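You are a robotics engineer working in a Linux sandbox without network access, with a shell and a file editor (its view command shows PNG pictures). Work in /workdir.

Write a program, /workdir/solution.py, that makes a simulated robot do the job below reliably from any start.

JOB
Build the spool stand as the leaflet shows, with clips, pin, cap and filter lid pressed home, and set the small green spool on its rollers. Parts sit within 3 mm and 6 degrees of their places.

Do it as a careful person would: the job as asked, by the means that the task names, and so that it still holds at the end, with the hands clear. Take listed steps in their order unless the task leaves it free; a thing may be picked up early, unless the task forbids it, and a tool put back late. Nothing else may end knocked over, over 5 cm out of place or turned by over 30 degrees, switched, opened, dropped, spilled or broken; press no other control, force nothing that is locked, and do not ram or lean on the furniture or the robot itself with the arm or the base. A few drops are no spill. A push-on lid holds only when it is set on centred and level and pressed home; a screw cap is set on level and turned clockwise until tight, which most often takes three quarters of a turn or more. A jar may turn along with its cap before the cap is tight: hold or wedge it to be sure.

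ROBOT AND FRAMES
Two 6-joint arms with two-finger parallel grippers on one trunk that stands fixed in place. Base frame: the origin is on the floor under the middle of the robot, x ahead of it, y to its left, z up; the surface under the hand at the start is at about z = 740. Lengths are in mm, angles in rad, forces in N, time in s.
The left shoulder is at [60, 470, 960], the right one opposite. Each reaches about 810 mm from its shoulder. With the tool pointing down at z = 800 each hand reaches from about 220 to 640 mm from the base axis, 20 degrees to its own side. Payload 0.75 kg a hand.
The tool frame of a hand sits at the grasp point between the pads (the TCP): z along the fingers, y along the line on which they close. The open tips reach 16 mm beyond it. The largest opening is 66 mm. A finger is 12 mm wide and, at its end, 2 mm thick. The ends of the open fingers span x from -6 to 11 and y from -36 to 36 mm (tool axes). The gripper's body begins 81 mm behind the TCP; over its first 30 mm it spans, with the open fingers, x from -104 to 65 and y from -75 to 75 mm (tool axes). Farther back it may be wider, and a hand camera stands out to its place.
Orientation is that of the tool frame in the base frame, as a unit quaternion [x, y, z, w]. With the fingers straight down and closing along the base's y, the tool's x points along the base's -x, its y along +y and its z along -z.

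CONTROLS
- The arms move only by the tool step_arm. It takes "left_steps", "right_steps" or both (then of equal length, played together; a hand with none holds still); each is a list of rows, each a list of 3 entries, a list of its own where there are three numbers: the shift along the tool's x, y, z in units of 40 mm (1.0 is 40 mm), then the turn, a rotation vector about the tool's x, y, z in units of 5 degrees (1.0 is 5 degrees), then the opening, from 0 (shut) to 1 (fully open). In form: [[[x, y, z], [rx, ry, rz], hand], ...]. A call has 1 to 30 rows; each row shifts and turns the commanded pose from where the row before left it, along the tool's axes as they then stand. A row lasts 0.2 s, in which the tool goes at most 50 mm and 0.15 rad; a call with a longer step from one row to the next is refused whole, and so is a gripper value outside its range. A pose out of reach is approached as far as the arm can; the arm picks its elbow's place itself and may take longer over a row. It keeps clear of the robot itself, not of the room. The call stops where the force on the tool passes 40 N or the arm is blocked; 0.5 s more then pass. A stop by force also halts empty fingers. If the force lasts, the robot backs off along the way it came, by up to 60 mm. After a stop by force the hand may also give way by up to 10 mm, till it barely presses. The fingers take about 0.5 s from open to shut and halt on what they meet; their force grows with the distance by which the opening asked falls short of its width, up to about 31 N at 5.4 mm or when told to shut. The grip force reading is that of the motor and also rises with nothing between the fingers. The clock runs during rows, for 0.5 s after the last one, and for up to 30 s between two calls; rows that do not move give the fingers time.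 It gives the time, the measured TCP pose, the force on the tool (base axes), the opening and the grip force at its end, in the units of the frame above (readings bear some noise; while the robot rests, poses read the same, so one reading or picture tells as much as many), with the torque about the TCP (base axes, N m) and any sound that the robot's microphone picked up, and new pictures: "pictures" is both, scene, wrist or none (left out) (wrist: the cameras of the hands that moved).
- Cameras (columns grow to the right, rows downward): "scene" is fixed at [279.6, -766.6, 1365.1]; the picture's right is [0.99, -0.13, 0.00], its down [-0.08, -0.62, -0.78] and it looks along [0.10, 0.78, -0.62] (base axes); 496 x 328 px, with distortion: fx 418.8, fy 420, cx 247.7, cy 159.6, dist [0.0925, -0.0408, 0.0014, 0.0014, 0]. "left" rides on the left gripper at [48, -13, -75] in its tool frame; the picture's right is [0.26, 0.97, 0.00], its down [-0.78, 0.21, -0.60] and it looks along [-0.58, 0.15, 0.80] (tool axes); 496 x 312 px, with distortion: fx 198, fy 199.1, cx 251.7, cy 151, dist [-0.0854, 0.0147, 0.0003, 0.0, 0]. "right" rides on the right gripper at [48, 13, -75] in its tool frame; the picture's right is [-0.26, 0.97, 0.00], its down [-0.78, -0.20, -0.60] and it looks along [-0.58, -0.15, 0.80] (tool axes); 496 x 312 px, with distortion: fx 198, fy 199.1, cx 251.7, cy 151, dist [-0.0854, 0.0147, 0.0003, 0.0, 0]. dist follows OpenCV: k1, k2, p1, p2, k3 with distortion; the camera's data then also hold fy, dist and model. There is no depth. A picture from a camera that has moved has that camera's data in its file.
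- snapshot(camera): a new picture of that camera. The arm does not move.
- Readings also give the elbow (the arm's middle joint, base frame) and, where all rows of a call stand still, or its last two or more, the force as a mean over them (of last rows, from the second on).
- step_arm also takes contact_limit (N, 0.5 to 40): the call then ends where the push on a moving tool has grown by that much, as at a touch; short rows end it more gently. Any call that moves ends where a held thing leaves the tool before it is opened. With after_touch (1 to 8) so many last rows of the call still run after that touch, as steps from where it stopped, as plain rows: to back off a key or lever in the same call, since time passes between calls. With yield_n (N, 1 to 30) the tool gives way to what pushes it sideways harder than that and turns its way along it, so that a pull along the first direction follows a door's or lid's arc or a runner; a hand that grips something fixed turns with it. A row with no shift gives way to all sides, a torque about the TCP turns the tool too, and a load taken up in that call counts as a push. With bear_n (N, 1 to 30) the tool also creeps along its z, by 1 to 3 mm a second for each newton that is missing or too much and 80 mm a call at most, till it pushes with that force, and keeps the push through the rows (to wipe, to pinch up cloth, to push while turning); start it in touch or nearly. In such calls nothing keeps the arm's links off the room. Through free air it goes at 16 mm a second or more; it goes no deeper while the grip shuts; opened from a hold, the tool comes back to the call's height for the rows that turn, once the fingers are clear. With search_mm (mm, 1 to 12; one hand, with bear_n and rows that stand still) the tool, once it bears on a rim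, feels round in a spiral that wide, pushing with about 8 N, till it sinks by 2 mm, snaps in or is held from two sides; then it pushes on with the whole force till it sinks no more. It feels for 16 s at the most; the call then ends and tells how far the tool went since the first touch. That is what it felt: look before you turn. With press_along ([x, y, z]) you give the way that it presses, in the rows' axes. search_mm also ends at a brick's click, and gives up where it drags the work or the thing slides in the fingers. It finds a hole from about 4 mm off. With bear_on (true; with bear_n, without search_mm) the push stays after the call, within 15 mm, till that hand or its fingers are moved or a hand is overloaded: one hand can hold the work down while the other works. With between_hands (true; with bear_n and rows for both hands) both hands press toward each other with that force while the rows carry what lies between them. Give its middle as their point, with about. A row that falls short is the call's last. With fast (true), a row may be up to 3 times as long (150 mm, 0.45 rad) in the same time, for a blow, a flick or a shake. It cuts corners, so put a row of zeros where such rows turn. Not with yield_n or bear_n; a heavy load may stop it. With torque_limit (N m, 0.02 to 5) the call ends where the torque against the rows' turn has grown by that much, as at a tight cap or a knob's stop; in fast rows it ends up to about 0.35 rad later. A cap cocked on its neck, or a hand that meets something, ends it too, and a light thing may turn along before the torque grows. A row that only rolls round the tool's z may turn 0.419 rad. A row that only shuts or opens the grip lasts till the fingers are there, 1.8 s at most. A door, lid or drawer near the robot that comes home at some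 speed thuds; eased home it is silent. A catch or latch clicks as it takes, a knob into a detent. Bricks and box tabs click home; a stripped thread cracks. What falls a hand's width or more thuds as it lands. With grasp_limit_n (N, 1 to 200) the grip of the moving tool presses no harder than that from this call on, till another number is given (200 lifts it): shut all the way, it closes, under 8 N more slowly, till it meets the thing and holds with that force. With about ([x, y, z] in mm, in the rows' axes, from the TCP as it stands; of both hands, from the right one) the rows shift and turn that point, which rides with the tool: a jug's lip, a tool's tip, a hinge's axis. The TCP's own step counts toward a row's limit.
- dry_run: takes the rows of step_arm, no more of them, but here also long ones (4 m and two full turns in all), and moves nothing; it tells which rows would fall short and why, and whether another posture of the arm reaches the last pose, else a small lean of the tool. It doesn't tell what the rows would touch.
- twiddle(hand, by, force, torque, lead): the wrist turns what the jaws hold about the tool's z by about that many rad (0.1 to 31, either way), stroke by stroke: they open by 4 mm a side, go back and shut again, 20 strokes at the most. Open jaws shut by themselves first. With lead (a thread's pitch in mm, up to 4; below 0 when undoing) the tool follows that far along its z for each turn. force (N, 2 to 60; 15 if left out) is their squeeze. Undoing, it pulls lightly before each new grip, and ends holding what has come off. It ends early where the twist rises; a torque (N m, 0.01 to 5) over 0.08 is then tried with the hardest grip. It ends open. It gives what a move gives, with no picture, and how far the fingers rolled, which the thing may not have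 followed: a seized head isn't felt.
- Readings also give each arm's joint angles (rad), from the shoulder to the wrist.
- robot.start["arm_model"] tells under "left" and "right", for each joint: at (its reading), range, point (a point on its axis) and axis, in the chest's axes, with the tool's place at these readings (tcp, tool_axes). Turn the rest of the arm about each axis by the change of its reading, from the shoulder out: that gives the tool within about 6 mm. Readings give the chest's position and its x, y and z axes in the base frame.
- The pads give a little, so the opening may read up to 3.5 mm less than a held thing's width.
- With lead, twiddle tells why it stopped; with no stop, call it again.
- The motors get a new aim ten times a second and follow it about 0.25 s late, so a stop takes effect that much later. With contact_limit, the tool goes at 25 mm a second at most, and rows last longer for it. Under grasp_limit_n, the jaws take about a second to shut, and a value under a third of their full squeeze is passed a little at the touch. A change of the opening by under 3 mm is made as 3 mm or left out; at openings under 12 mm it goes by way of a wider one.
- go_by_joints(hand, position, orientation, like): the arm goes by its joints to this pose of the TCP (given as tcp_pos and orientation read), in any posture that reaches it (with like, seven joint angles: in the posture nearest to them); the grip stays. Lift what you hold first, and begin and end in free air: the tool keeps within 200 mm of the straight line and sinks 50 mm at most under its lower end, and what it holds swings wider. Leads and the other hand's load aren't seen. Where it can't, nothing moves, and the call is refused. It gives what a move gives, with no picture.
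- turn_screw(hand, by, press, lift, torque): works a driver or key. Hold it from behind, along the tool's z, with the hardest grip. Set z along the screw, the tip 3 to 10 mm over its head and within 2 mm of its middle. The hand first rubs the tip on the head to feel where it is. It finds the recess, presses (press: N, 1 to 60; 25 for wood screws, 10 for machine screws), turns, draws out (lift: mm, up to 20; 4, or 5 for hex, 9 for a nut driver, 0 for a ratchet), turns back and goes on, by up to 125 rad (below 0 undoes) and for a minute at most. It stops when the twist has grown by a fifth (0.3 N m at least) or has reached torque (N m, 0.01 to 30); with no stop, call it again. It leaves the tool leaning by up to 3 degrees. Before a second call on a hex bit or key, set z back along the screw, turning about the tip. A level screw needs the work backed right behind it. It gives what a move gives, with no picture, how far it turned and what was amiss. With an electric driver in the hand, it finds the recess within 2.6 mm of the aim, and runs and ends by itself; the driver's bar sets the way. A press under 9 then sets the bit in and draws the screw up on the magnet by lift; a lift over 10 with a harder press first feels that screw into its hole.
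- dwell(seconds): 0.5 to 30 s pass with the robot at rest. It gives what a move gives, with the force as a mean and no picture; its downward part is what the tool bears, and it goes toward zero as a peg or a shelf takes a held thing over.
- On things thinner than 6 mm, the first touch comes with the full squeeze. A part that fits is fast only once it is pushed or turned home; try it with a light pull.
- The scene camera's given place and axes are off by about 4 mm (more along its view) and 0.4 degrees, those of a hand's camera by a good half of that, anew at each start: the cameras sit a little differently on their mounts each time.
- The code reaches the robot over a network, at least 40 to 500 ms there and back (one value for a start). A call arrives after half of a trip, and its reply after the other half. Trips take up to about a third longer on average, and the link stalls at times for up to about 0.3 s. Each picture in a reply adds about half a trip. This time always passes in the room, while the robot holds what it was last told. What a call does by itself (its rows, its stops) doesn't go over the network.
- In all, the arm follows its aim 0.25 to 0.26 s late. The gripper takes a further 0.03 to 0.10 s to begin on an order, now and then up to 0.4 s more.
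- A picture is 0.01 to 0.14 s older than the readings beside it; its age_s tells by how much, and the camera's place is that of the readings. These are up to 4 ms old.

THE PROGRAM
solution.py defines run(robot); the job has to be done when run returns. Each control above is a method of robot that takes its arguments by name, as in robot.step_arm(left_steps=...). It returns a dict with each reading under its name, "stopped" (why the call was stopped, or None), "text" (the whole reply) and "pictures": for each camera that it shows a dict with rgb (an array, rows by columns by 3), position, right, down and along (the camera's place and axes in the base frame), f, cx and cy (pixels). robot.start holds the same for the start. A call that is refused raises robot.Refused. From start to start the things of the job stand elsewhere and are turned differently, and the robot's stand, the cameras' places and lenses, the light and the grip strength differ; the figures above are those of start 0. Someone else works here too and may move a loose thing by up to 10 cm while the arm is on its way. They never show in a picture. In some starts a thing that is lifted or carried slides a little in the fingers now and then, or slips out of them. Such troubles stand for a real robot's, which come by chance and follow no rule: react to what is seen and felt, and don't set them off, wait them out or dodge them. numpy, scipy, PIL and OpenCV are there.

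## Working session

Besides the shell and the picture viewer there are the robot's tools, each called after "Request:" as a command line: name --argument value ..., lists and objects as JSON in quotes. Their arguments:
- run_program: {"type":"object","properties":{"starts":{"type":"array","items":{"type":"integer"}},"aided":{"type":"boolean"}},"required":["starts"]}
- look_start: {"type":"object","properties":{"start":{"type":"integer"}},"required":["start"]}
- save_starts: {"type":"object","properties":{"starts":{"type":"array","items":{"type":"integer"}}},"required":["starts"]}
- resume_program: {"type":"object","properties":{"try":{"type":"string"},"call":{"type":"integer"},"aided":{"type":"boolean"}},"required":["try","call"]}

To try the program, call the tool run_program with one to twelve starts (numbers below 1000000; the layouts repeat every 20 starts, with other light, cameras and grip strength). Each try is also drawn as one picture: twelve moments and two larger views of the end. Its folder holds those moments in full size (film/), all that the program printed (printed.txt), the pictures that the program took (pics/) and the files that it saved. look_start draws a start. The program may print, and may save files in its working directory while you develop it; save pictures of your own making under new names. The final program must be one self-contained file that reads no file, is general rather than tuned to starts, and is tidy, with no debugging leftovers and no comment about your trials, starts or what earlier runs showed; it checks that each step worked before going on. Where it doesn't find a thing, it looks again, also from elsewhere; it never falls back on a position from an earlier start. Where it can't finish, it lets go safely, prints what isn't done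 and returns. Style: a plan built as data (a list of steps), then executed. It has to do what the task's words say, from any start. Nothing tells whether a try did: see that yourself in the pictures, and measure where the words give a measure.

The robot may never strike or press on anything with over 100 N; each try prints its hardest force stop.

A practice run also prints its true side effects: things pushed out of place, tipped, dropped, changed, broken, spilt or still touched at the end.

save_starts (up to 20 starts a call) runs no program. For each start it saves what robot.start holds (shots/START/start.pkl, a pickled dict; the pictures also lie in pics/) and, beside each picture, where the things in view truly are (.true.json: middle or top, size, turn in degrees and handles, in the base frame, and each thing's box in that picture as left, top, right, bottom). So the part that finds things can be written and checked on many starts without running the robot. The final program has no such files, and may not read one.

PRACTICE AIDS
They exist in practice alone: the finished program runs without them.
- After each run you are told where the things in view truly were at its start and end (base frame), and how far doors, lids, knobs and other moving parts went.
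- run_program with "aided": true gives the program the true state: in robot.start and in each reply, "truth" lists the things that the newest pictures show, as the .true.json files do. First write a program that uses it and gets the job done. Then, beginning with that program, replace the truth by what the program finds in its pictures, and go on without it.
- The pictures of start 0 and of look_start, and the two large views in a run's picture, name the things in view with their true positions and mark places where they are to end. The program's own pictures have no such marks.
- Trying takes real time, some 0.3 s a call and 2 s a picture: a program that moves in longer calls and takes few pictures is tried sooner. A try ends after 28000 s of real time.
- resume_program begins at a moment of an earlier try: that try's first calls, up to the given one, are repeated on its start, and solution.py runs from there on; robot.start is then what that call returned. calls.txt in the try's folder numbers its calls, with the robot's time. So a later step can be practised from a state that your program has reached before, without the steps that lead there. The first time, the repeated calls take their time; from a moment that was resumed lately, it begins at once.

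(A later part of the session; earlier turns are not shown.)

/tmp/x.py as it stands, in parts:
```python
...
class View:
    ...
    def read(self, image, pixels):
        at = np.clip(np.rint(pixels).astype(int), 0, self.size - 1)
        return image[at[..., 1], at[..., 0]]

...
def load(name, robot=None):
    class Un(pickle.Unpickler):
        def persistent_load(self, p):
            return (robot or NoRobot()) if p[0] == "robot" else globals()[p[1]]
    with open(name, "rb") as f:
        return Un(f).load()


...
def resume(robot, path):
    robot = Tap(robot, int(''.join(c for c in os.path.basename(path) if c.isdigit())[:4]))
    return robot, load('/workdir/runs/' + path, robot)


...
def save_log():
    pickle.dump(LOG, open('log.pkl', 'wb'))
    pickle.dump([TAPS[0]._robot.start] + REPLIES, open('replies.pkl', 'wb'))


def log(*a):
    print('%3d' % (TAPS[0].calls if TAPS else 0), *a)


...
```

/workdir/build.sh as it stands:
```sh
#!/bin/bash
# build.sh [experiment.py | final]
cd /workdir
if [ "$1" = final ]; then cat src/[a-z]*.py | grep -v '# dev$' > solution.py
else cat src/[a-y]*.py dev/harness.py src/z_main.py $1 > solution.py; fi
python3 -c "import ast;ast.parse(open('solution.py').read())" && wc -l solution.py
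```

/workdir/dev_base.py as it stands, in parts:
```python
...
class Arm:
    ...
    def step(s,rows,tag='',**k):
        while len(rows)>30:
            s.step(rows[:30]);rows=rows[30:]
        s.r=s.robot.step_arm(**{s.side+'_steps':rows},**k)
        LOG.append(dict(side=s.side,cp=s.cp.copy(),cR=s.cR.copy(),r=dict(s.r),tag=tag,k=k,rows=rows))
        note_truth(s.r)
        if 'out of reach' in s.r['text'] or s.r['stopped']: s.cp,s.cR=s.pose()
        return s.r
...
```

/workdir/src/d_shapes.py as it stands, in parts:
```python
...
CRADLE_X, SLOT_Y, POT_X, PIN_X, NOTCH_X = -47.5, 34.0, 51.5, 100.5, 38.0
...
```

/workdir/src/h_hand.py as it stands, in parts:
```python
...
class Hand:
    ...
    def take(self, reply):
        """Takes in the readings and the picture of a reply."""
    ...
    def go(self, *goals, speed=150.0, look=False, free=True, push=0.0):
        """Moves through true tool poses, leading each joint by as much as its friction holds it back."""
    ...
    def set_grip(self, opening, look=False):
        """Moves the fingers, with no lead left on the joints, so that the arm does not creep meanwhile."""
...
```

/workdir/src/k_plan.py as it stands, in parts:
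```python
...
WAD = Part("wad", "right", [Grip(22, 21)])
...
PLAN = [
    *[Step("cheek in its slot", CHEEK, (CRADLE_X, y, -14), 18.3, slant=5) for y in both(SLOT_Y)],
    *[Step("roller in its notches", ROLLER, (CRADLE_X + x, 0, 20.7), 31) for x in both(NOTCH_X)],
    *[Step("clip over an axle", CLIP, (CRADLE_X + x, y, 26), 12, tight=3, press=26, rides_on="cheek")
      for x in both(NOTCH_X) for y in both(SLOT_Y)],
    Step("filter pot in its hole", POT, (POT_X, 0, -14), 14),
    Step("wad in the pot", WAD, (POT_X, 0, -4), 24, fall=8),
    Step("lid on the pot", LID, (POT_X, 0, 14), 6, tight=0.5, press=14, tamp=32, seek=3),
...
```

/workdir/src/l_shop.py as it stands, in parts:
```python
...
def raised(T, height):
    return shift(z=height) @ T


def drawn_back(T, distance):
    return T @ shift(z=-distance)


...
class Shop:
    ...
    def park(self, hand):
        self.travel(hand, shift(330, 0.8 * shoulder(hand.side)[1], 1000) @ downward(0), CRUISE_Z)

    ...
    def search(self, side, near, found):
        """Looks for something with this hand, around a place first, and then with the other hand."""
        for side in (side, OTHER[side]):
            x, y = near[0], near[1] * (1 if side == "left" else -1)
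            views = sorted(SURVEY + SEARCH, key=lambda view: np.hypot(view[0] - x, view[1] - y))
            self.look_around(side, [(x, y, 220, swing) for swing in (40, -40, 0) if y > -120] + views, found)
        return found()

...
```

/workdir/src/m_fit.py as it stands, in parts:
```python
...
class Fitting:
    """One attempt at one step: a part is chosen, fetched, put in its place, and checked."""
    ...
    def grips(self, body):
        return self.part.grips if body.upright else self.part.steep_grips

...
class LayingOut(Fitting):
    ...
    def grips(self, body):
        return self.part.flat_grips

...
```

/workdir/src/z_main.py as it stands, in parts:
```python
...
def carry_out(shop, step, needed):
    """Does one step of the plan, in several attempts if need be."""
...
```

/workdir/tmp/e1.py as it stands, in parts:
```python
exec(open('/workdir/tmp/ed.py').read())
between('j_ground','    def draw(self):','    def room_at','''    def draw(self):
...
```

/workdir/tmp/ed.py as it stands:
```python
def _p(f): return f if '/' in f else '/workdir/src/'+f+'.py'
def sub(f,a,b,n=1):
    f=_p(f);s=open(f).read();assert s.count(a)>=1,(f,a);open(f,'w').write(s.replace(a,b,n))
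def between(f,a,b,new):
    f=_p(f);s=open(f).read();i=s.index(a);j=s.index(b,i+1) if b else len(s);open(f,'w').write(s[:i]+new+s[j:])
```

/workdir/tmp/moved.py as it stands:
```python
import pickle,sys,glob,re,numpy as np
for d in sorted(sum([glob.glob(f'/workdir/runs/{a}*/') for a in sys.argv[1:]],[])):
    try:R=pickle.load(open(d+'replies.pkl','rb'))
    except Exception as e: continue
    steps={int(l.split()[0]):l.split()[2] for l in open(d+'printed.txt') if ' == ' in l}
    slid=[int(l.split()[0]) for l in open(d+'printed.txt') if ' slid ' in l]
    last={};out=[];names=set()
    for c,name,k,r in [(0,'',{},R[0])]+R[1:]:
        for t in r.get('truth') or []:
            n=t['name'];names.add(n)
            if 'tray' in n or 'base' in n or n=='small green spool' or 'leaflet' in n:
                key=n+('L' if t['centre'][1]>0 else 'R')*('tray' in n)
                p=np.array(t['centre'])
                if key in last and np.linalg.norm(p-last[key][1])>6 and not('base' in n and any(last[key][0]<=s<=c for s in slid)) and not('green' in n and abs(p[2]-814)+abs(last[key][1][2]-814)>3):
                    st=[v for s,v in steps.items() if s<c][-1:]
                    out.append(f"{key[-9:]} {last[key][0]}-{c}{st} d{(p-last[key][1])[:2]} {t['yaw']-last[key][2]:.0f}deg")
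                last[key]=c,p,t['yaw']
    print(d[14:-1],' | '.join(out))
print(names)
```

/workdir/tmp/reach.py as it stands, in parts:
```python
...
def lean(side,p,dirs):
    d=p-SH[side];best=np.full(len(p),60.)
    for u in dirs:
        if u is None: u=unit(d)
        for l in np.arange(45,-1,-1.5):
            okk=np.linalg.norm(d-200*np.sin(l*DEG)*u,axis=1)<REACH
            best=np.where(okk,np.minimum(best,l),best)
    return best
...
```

View /workdir/tmp/m.png

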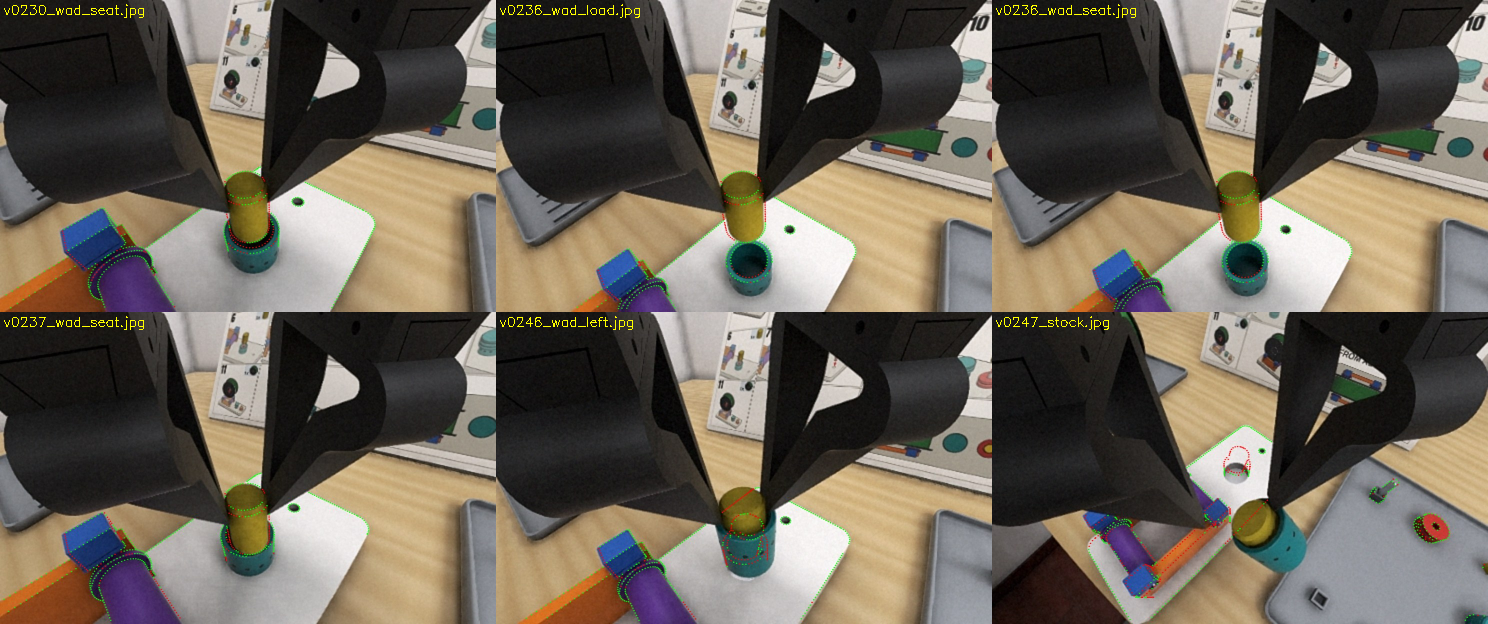

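```bash
cd /workdir && cat > tmp/wad.py <<'EOF'
import glob,re,sys,numpy as np
H=[];Lf=[]
for d in sorted(sum([glob.glob(f'runs/{p}*/printed.txt') for p in sys.argv[1].split(',')],[])):
    cur=None;h=None;z=0
    for l in open(d):
        w=l.split()
        if len(w)<2: continue
        if w[1]=='==': cur=w[2];lean=w[-1]
        if cur=='wad':
            v=[float(x) for x in re.findall(r'-?[\d.]+',l.split('[')[1])] if '[' in l and w[1] in('try','load','left') else None
            if w[1]=='try': h=v[2]
            if w[1]=='load': z=v[2]
            if w[1]=='left': H.append((h,z,v[2],float(lean.split('/')[1].strip('*'))))
H=np.array(H);np.set_printoptions(suppress=True,precision=1,linewidth=150)
print(len(H));print('release',np.sort(H[:,0]));print('load z',np.percentile(H[:,1],[0,10,50,90,100]));print('left z',np.sort(H[:,2])[-8:])
print('tips over rim',np.sort(H[:,0]+H[:,1]+21-24-5*np.sin(np.radians(H[:,3])))[:12])
EOF
python3 tmp/wad.py 063,066,068,069,071; grep -n "def let_go" -A9 src/m_fit.py
```

```text
54
release [3.9 4.1 4.3 4.4 4.4 4.6 4.6 4.8 5.  5.2 5.4 5.4 5.5 5.5 5.6 5.7 5.7 5.7 5.7 5.9 6.  6.  6.1 6.1 6.1 6.1 6.4 6.5 6.6 6.6 6.6 6.6 6.8 6.9 6.9 7.2 7.3
 7.4 7.5 7.5 7.5 7.6 7.7 7.9 7.9 7.9 8.  8.2 8.3 8.3 8.8 8.9 9.3 9.7]
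load z [-3.1 -1.   0.2  1.1  2.1]
left z [0.3 0.3 0.4 0.4 0.5 1.7 1.9 6.1]
tips over rim [-1.   0.4  0.8  0.9  1.4  1.5  1.6  1.7  1.7  1.7  1.8  1.9]
370:    def let_go(self, carrier):
371-        hand = self.hand
372-        if self.body.carrier is hand:
373-            self.belief.hand_over(self.body, carrier)
374-        hand.go(hand.pose, free=False)
375-        hand.set_grip(max(self.grip.width + min(self.grip.room, 12), hand.grip))
376-        hand.go(drawn_back(hand.pose, 45), speed=80, look=True, free=False)
377-
378-    def put_back(self):
379-        """Takes a part that is still in the fingers back to where it came from, and into its rest there."""
```

```bash
cd /workdir && cat > tmp/e2.py <<'EOF'
exec(open('/workdir/tmp/ed.py').read())
sub('k_plan','(POT_X, 0, -4), 24, fall=8)','(POT_X, 0, -4), 24, fall=11.5)')
sub('m_fit','''        hand.go(hand.pose, free=False)
        hand.set_grip(max(self.grip.width + min(self.grip.room, 12), hand.grip))
        hand.go(drawn_back(hand.pose, 45), speed=80, look=True, free=False)
''','''        hand.go(hand.pose, free=False)
        self.open_up(max(self.grip.width + min(self.grip.room, 12), hand.grip))
        hand.go(drawn_back(hand.pose, 45), speed=80, look=True, free=False)

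    def open_up(self, opening):
        """Opens the fingers; tips that have followed a part into a narrow mouth are lifted out of it first."""
        hand = self.hand
        hand.set_grip(opening)
        for _ in range(3):
            if self.step.fall and hand.opening < self.grip.width + 3:
                log('caught', hand.opening)  # dev
                hand.set_grip(0)
                hand.go(raised(hand.pose, 5), speed=30, free=False)
                hand.set_grip(opening)
''')
EOF
python3 tmp/e2.py; python3 tmp/moved.py 063 066 068 069 071 2>&1 | awk 'NF>1' | cut -c1-220 | head -30
```

```text
063_start472 tand base 26-27[] d[14. -9.] 37deg
063_start473 tand base 27-28[] d[-17.  16.] 22deg | tand base 28-29[] d[13.  2.] 47deg | tand base 29-30[] d[ 2. 15.] 49deg | tand base 30-31[] d[-20. -33.] 8deg
063_start474 tand base 24-25[] d[39. -2.] -34deg | tand base 25-26[] d[ 15. -76.] -37deg | tand base 26-27[] d[ -8. -28.] -36deg
063_start475 tand base 33-34[] d[-55.  11.] 24deg | tand base 34-35[] d[ 13. -57.] 6deg
063_start476 tand base 26-27[] d[-45.   2.] -34deg | tand base 27-28[] d[ -6. -47.] -33deg
063_start477 tand base 29-30[] d[-11.  -2.] 34deg | tand base 30-31[] d[-63. -62.] 1deg
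063_start478 tand base 26-27[] d[-10.  -7.] 10deg
063_start479 tand base 26-27[] d[ 48. -24.] -32deg | tand base 27-28[] d[ 15. -42.] -43deg | tand base 28-29[] d[ -1. -25.] -8deg
063_start480 tand base 25-26[] d[ -1. -15.] -47deg | tand base 26-27[] d[ -1. -45.] -24deg
063_start481 tand base 24-25[] d[-91.   5.] 21deg | tand base 25-26[] d[  8. -67.] 28deg
063_start482 tand base 24-25[] d[-45.   4.] -26deg | tand base 25-26[] d[  2. -12.] -48deg | tand base 26-27[] d[ -4. -28.] -46deg | tand base 27-28[] d[-19.  -2.] -1deg
063_start483 tand base 26-27[] d[-49.   0.] -32deg | tand base 27-28[] d[-5. -7.] -48deg | tand base 28-29[] d[  8. -29.] -15deg
066_start484 tand base 28-29[] d[-54.  -3.] 34deg | tand base 29-30[] d[ -5. -10.] -316deg | tand base 46-47[] d[-24.  -2.] 34deg | tand base 47-48[] d[-32. -29.] 9deg
066_start485 tand base 24-25[] d[-26.   7.] 33deg | tand base 25-26[] d[-8.  2.] 47deg | tand base 26-27[] d[ 11. -97.] 6deg
066_start486 tand base 24-25[] d[ -9. -46.] -31deg | ngs trayR 227-228['lid'] d[-2.  8.] -1deg
066_start487 tand base 25-26[] d[-36.   5.] -32deg | tand base 26-27[] d[-1. -7.] -47deg
066_start488 tand base 29-30[] d[-16.   9.] -36deg | tand base 30-31[] d[ 8. -5.] -47deg | tand base 31-32[] d[ -1. -15.] -47deg | tand base 46-47[] d[-16. -24.] -42deg
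066_start489 tand base 27-28[] d[-31.  -7.] -29deg | tand base 28-29[] d[  3. -28.] -15deg
066_start490 tand base 27-28[] d[-23.  -6.] -32deg | tand base 28-29[] d[  3. -22.] -15deg
066_start491 tand base 25-26[] d[-35.   1.] 32deg | tand base 26-27[] d[-20. -27.] 33deg
066_start492 tand base 25-26[] d[16. -9.] 35deg
066_start493 tand base 24-25[] d[-17.  23.] 27deg | tand base 25-26[] d[9. 1.] 45deg | tand base 26-27[] d[ 1. 11.] 49deg | tand base 27-28[] d[-20. -39.] 12deg
066_start494 tand base 26-27[] d[39.  0.] -34deg | tand base 27-28[] d[ 15. -79.] -40deg | tand base 28-29[] d[ -4. -35.] -26deg
066_start495 tand base 27-28[] d[-64.  -6.] 21deg | tand base 28-29[] d[-20. -60.] 13deg
068_start508 tand base 29-30[] d[-21.  -8.] -322deg | tand base 41-42[] d[ 7. -3.] 37deg | tand base 42-43[] d[-15. -19.] 14deg
068_start509 tand base 25-26[] d[-34. -36.] -34deg
068_start510 tand base 29-30[] d[-27.  -3.] -36deg | tand base 30-31[] d[  3. -27.] -14deg
068_start511 tand base 26-27[] d[-35.  10.] 34deg | tand base 27-28[] d[ -8. -31.] 29deg
068_start512 tand base 24-25[] d[41.  6.] 32deg
068_start513 tand base 24-25[] d[-16.  23.] 29deg | tand base 26-27[] d[1. 9.] 48deg | tand base 27-28[] d[-20. -41.] 11deg
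```

```bash
cd /workdir && python3 tmp/moved.py 063 066 068 069 071 2>&1 | python3 -c "
import sys,re
for l in sys.stdin:
    h,_,r=l.partition(' ')
    k=[x for x in r.strip().split(' | ') if x and not (x.startswith('tand base') and '[] d' in x and int(re.search(r' (\d+)-',x).group(1))>20)]
    if k and h[0]=='0': print(h,' | '.join(k)[:200])
"
```

```text
066_start486 ngs trayR 227-228['lid'] d[-2.  8.] -1deg
068_start519 tand base 18-19[] d[61.  1.] 13deg | tand base 19-20[] d[18.  1.] 2deg
```

```bash
cd /workdir && ls runs/071_start546/ck2*; cat > tmp/x_wad.py <<'EOF'


def run(robot):
    robot, shop = resume(robot, '071_start546/ck223.pkl')
    PLAN[9].fall = 5
    try:
        for step in PLAN[9:11]:
            carry_out(shop, step, 1)
    except Trouble as t:
        print('gave up', t)
    for hand in shop.hands.values():
        shop.park(hand)
    save_log()
EOF
./build.sh tmp/x_wad.py
```

```text
runs/071_start546/ck203.pkl
runs/071_start546/ck223.pkl
2407 solution.py
```

Request:
resume_program --try "071_start546" --call 223 --aided true

```text
start 546: the program ran to its end; ended at 544 s after 63 calls; force stops 0; side effects: none; picture: runs/072_start546/film.png
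truly, at the start (base frame, mm): spool stand base middle [450.0, 57.0, 750.0], turned 21.0 degrees; side cheek middle [402.0, 399.0, 770.0], turned -88.0 degrees; spool roller middle [425.0, 311.0, 758.0], turned -88.0 degrees; side cheek middle [461.0, 401.0, 770.0], turned -88.0 degrees; spool roller middle [427.0, 256.0, 758.0], turned -88.0 degrees; filter pot middle [485.0, -136.0, 761.0], turned -96.0 degrees; filter wad middle [478.0, -206.0, 759.0], turned -96.0 degrees; guide pulley middle [553.0, -214.0, 751.0], turned -96.0 degrees; small green spool middle [548.0, 351.0, 814.0], turned -88.0 degrees; axle clip middle [411.0, -123.0, 756.0], turned -96.0 degrees; axle clip middle [406.0, -178.0, 756.0], turned -96.0 degrees; axle clip middle [400.0, -233.0, 756.0], turned -96.0 degrees; axle clip middle [394.0, -288.0, 756.0], turned -96.0 degrees; filter lid middle [470.0, -280.0, 752.0], turned -96.0 degrees; pulley pin middle [560.0, -144.0, 764.0], turned -96.0 degrees; pin cap middle [545.0, -288.0, 751.0], turned -96.0 degrees
truly, at the end (base frame, mm): spool stand base middle [423.0, 27.0, 750.0], turned -9.0 degrees; side cheek middle [370.0, 1.0, 772.0], turned -9.0 degrees; spool roller middle [338.0, 41.0, 780.0], turned -9.0 degrees; side cheek middle [381.0, 68.0, 772.0], turned 171.0 degrees; spool roller middle [414.0, 29.0, 780.0], turned 171.0 degrees; filter pot middle [474.0, 19.0, 763.0], turned -86.0 degrees; filter wad middle [475.0, 20.0, 771.0], turned -70.0 degrees; guide pulley middle [551.0, -217.0, 751.0], turned -95.0 degrees; small green spool middle [548.0, 351.0, 814.0], turned -88.0 degrees; axle clip middle [408.0, -5.0, 798.0], turned -10.0 degrees; axle clip middle [333.0, 7.0, 798.0], turned 170.0 degrees; axle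 clip middle [344.0, 74.0, 798.0], turned -9.0 degrees; filter lid middle [474.0, 19.0, 782.0], turned -86.0 degrees; pin cap middle [545.0, -292.0, 751.0], turned -95.0 degrees; spool stand parts tray middle [489.0, 348.0, 746.0], turned -88.0 degrees; spool stand fittings tray middle [481.0, -220.0, 748.0], turned -95.0 degrees
223 == wad in the pot right price 76 lean 20/20
224 hover True 0.52 [-0.2 -0.2 -0.1 | 0.0 -0.0 -4.0]
225 around False 0.00 [2.8 1.1 -2.5 | 0.3 -0.0 0.1]
227 shut 17.9 33.1 True 0.67 [-1.0 -1.1 -0.2 | 0.4 -0.8 0.1]
229 seat 1.00 [2.7 -4.9 55.3 | -0.2 0.1 -0.0]
229 load 0.66 [2.5 -0.6 -1.5 | 3.2 4.5 5.2]
234 try 2.5 [1.2 -0.3 1.2 | -0.1 -0.2 -0.0] [-7.3 -3.4  5.8] 
wad in the pot, attempt 1: the part has shifted in the fingers
238 == wad in the pot right price 76 lean 21/20
239 hover True 1.00 [-0.0 -0.0 0.1 | 0.0 -0.2 -0.8]
240 around True 0.83 [0.7 2.3 2.3 | 0.3 -0.4 -0.3]
242 shut 17.9 33.1 True 0.70 [-0.9 -0.7 -1.6 | -0.2 0.6 -3.9]
244 seat 1.00 [1.4 -1.3 54.1 | -0.2 -0.0 0.2]
244 load 0.69 [1.5 0.0 2.0 | 0.6 -0.2 3.3]
245 seat 1.00 [-0.2 -1.3 26.1 | -0.2 0.5 -0.1]
249 aim [-1.4 -2.6 28.2 | -0.3 0.3 -0.4]
250 try 20.5 [1.3 2.2 19.0 | 0.6 -0.1 -0.1] [-6.3 -8.8  1.5] 
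251 try 14.5 [1.8 3.2 11.7 | 0.6 -0.4 -0.0] [2.3 1.  4.4] 
252 try 7.5 [0.9 1.4 1.9 | 0.3 -0.3 0.2] [4.1 3.4 1.3] 
255 left True 0.84 [0.3 -0.2 -0.2 | 0.8 0.3 0.1] 
255 == lid on the pot right price 23 lean 20/20
256 hover True 0.96 [-0.0 0.2 0.1 | 0.2 -0.2 -3.0]
257 around True 0.89 [2.4 2.3 0.1 | 0.4 -0.6 -12.7]
260 shut 34.2 32.7 True 0.85 [0.3 -0.1 0.7 | 0.5 -0.9 0.9]
262 seat 1.00 [-0.3 -1.3 34.4 | -0.7 0.6 0.0]
262 load 0.89 [-0.5 -0.2 -0.7 | -2.4 2.3 -3.1]
263 seat 1.00 [-0.9 0.2 10.7 | 0.1 0.3 0.1]
267 aim [-0.6 -1.1 9.0 | -0.1 -0.1 0.1]
268 try 2.5 [1.7 2.5 6.0 | 0.4 -0.1 -0.2] [-6.3 -9.3  2.9] 
270 search 2.5 [3.0 3.0 5.9 | 2.1 -1.2 -1.0] [7.5 9.6 5.6] 
271 ease [0.3 3.1 11.2 | 1.9 -0.8 0.0] [ 7.3  9.7 -5.9] 
274 seat 1.00 [-0.9 -1.2 36.2 | 0.1 -0.0 -0.3]
274 load 0.85 [-0.6 -0.3 -0.3 | -1.5 2.7 -0.5]
275 seat 1.00 [-1.7 1.7 14.3 | 0.1 0.5 -0.0]
276 aim [0.1 0.3 12.3 | -0.0 -0.2 -0.1]
277 try 2.5 [-0.8 0.5 3.5 | 0.1 0.0 -0.2] [0.6 1.3 4.2] 
279 search 2.5 [0.1 1.1 -0.2 | 0.7 -0.5 -0.1] [-5.6 -6.6  0.8] 
282 left True 0.84 [0.1 -0.1 0.1 | 0.3 -0.1 -0.0] snapped
```

```bash
cd /workdir && cat > tmp/x_wad.py <<'EOF'


def run(robot):
    robot, shop = resume(robot, '071_start546/ck223.pkl')
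    hand = shop.hands['right']
    hand.take(robot.start)
    hand.command = [e for e in pickle.load(open('/workdir/runs/071_start546/log.pkl', 'rb')) if e['call'] == 244][0]['command']
    hand.grip = 0.0
    f = Fitting(shop, PLAN[9], 1)
    f.hand, f.grip = hand, WAD.grips[0]
    f.open_up(34)
    log('opening', hand.opening)
    hand.go(drawn_back(hand.pose, 45), speed=80, look=True, free=False)
    log([(t['name'], t['centre'], t['tilt']) for t in hand.reply['truth'] if 'filter' in t['name']])
EOF
./build.sh tmp/x_wad.py
```

```text
2408 solution.py
```

Request:
resume_program --try "071_start546" --call 244 --aided true

```text
start 546: the program ran to its end; ended at 455 s after 8 calls; force stops 0; side effects: stand cup is still touched; picture: runs/073_start546/film.png
truly, at the start (base frame, mm): spool stand base middle [450.0, 57.0, 750.0], turned 21.0 degrees; side cheek middle [402.0, 399.0, 770.0], turned -88.0 degrees; spool roller middle [425.0, 311.0, 758.0], turned -88.0 degrees; side cheek middle [461.0, 401.0, 770.0], turned -88.0 degrees; spool roller middle [427.0, 256.0, 758.0], turned -88.0 degrees; filter pot middle [485.0, -136.0, 761.0], turned -96.0 degrees; filter wad middle [478.0, -206.0, 759.0], turned -96.0 degrees; guide pulley middle [553.0, -214.0, 751.0], turned -96.0 degrees; small green spool middle [548.0, 351.0, 814.0], turned -88.0 degrees; axle clip middle [411.0, -123.0, 756.0], turned -96.0 degrees; axle clip middle [406.0, -178.0, 756.0], turned -96.0 degrees; axle clip middle [400.0, -233.0, 756.0], turned -96.0 degrees; axle clip middle [394.0, -288.0, 756.0], turned -96.0 degrees; filter lid middle [470.0, -280.0, 752.0], turned -96.0 degrees; pulley pin middle [560.0, -144.0, 764.0], turned -96.0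 degrees; pin cap middle [545.0, -288.0, 751.0], turned -96.0 degrees
truly, at the end (base frame, mm): spool stand base middle [423.0, 27.0, 750.0], turned -9.0 degrees; side cheek middle [370.0, 1.0, 772.0], turned -9.0 degrees; spool roller middle [338.0, 41.0, 780.0], turned -9.0 degrees; side cheek middle [381.0, 68.0, 772.0], turned 171.0 degrees; spool roller middle [414.0, 29.0, 780.0], turned 171.0 degrees; filter pot middle [455.0, 21.0, 818.0], turned -97.0 degrees; filter wad middle [458.0, 19.0, 825.0], turned -102.0 degrees; guide pulley middle [550.0, -216.0, 751.0], turned -96.0 degrees; small green spool middle [548.0, 351.0, 814.0], turned -88.0 degrees; axle clip middle [408.0, -5.0, 798.0], turned -10.0 degrees; axle clip middle [344.0, 74.0, 798.0], turned -9.0 degrees; axle clip middle [419.0, 62.0, 798.0], turned -9.0 degrees; filter lid middle [468.0, -283.0, 752.0], turned -96.0 degrees; pulley pin middle [557.0, -146.0, 764.0], turned -96.0 degrees; pin cap middle [543.0, -291.0, 751.0], turned -95.0 degrees; spool stand fittings tray middle [479.0, -219.0, 748.0], turned -96.0 degrees
224 caught 20.9
227 caught 20.5
230 opening 33.8
231 [('filter pot', [455.0, 21.0, 818.0], 21), ('filter wad', [458.0, 19.0, 825.0], 21), ('filter lid', [468.0, -283.0, 752.0], 0)]
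```

```bash
cd /workdir && cp old/src_069/m_fit.py tmp/m_fit_069.py && cat > tmp/e3.py <<'EOF'
exec(open('/workdir/tmp/ed.py').read())
sub('k_plan','fall=11.5)','fall=13)')
between('m_fit','\n    def open_up(self','\n    def put_back','')
sub('m_fit','self.open_up(max(','hand.set_grip(max(')
EOF
python3 tmp/e3.py; grep -n "def let_go" -A10 src/m_fit.py; cat > tmp/margins.py <<'EOF'
import glob,re,sys,numpy as np,collections
np.set_printoptions(suppress=True,precision=1,linewidth=170)
S=collections.defaultdict(lambda:collections.defaultdict(list))
for d in sorted(sum([glob.glob(f'runs/{p}*/printed.txt') for p in sys.argv[1].split(',')],[])):
    cur=None;last=None
    for l in open(d):
        w=l.split()
        if len(w)<2: continue
        if w[1]=='==': cur=w[2];last=None
        if cur and '[' in l and w[1] in('try','load','left','around','shut','press','search'):
            v=[float(x) for x in re.findall(r'-?[\d.]+',l.split('[')[1])]
            if w[1]=='try': last=v
            if w[1]=='shut': S[cur]['shut z'].append(v[2]);S[cur]['shut xy'].append(np.hypot(*v[:2]));S[cur]['opening'].append(float(w[2]))
            if w[1]=='load': S[cur]['load z'].append(v[2]);S[cur]['load x'].append(v[0]);S[cur]['swing'].append(v[4])
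            if w[1]=='left' and last: S[cur]['release z'].append(last[2])
for k,s in S.items():
    print(k,' | '.join('%s %s'%(n,np.percentile(v,[0,5,50,95,100])) for n,v in s.items() if n in('load z','load x','release z','opening')))
EOF
python3 tmp/margins.py 063,066,068,069,071
```

```text
370:    def let_go(self, carrier):
371-        hand = self.hand
372-        if self.body.carrier is hand:
373-            self.belief.hand_over(self.body, carrier)
374-        hand.go(hand.pose, free=False)
375-        hand.set_grip(max(self.grip.width + min(self.grip.room, 12), hand.grip))
376-        hand.go(drawn_back(hand.pose, 45), speed=80, look=True, free=False)
377-
378-    def put_back(self):
379-        """Takes a part that is still in the fingers back to where it came from, and into its rest there."""
380-        hand, body, (kind, place) = self.hand, self.body, self.origin
cheek opening [6.2 6.4 6.5 6.7 6.8] | load z [-4.5 -3.2 -0.1  3.5  9.9] | load x [-16.7  -1.4   0.4   5.7   7. ] | release z [-1.6 -1.2 -0.2  1.6  4.1]
roller opening [20.5 20.5 20.7 20.9 21. ] | load z [-4.7 -1.7 -0.2  1.1  2.1] | load x [-1.4 -1.2  0.1  1.7  3.1] | release z [-1.1 -0.9 -0.3  0.9  2. ]
clip opening [12.7 12.7 13.  17.  17.2] | load z [-5.3 -1.9 -0.2  1.4  3.1] | load x [-2.7 -1.   0.5  2.3  4.2] | release z [0.8 1.4 2.8 5.2 5.5]
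filter opening [28.  28.1 28.6 28.9 29. ] | load z [-1.1 -0.7  0.2  1.3  2.2] | load x [-2.2 -2.  -0.5  1.   1.4] | release z [-0.5 -0.1  0.3  1.8  2.5]
wad opening [17.6 17.7 17.9 18.2 18.4] | load z [-3.1 -1.3  0.2  1.1  2.1] | load x [-2.1 -1.2  0.   1.2  1.6] | release z [3.9 4.4 6.5 8.8 9.7]
lid opening [34.2 34.3 35.  35.2 35.4] | load z [-1.4 -0.6  0.5  1.5  2.1] | load x [-2.2 -2.   0.   1.5  2.7] | release z [0.5 1.3 4.3 5.9 6.4]
pin opening [6.4 6.4 6.6 6.8 7.1] | load z [-1.5 -1.3  0.   1.3  3.1] | load x [-2.3 -1.7 -0.6  1.2  4.4] | release z [ 6.9  8.9 12.5 14.1 14.4]
pulley opening [30.  30.  30.7 30.9 31. ] | load z [-2.  -1.4 -0.4  1.3  3.2] | load x [-2.2 -1.2  0.3  1.5  1.7] | release z [ 0.5  0.7  3.6 26.7 27.1]
cap opening [13.9 14.  14.3 14.8 15. ] | load z [-2.2 -1.5 -0.2  1.4  2.6] | load x [-2.  -1.3 -0.1  2.2  2.7] | release z [0.7 2.7 4.7 6.2 7. ]
spool opening [44.4 44.5 44.6 44.8 44.9] | load z [-1.5 -1.1  0.3  4.2 26.1] | load x [-5.1 -1.4  0.2  1.2  1.8] | release z [-1.5 -0.9  0.1  1.8  2.5]
```

```bash
cd /workdir && ./build.sh && rm -rf runs/063_* && df -h . | tail -1
```

```text
2383 solution.py
/dev/vda        252G   36G   47G  44% /
```

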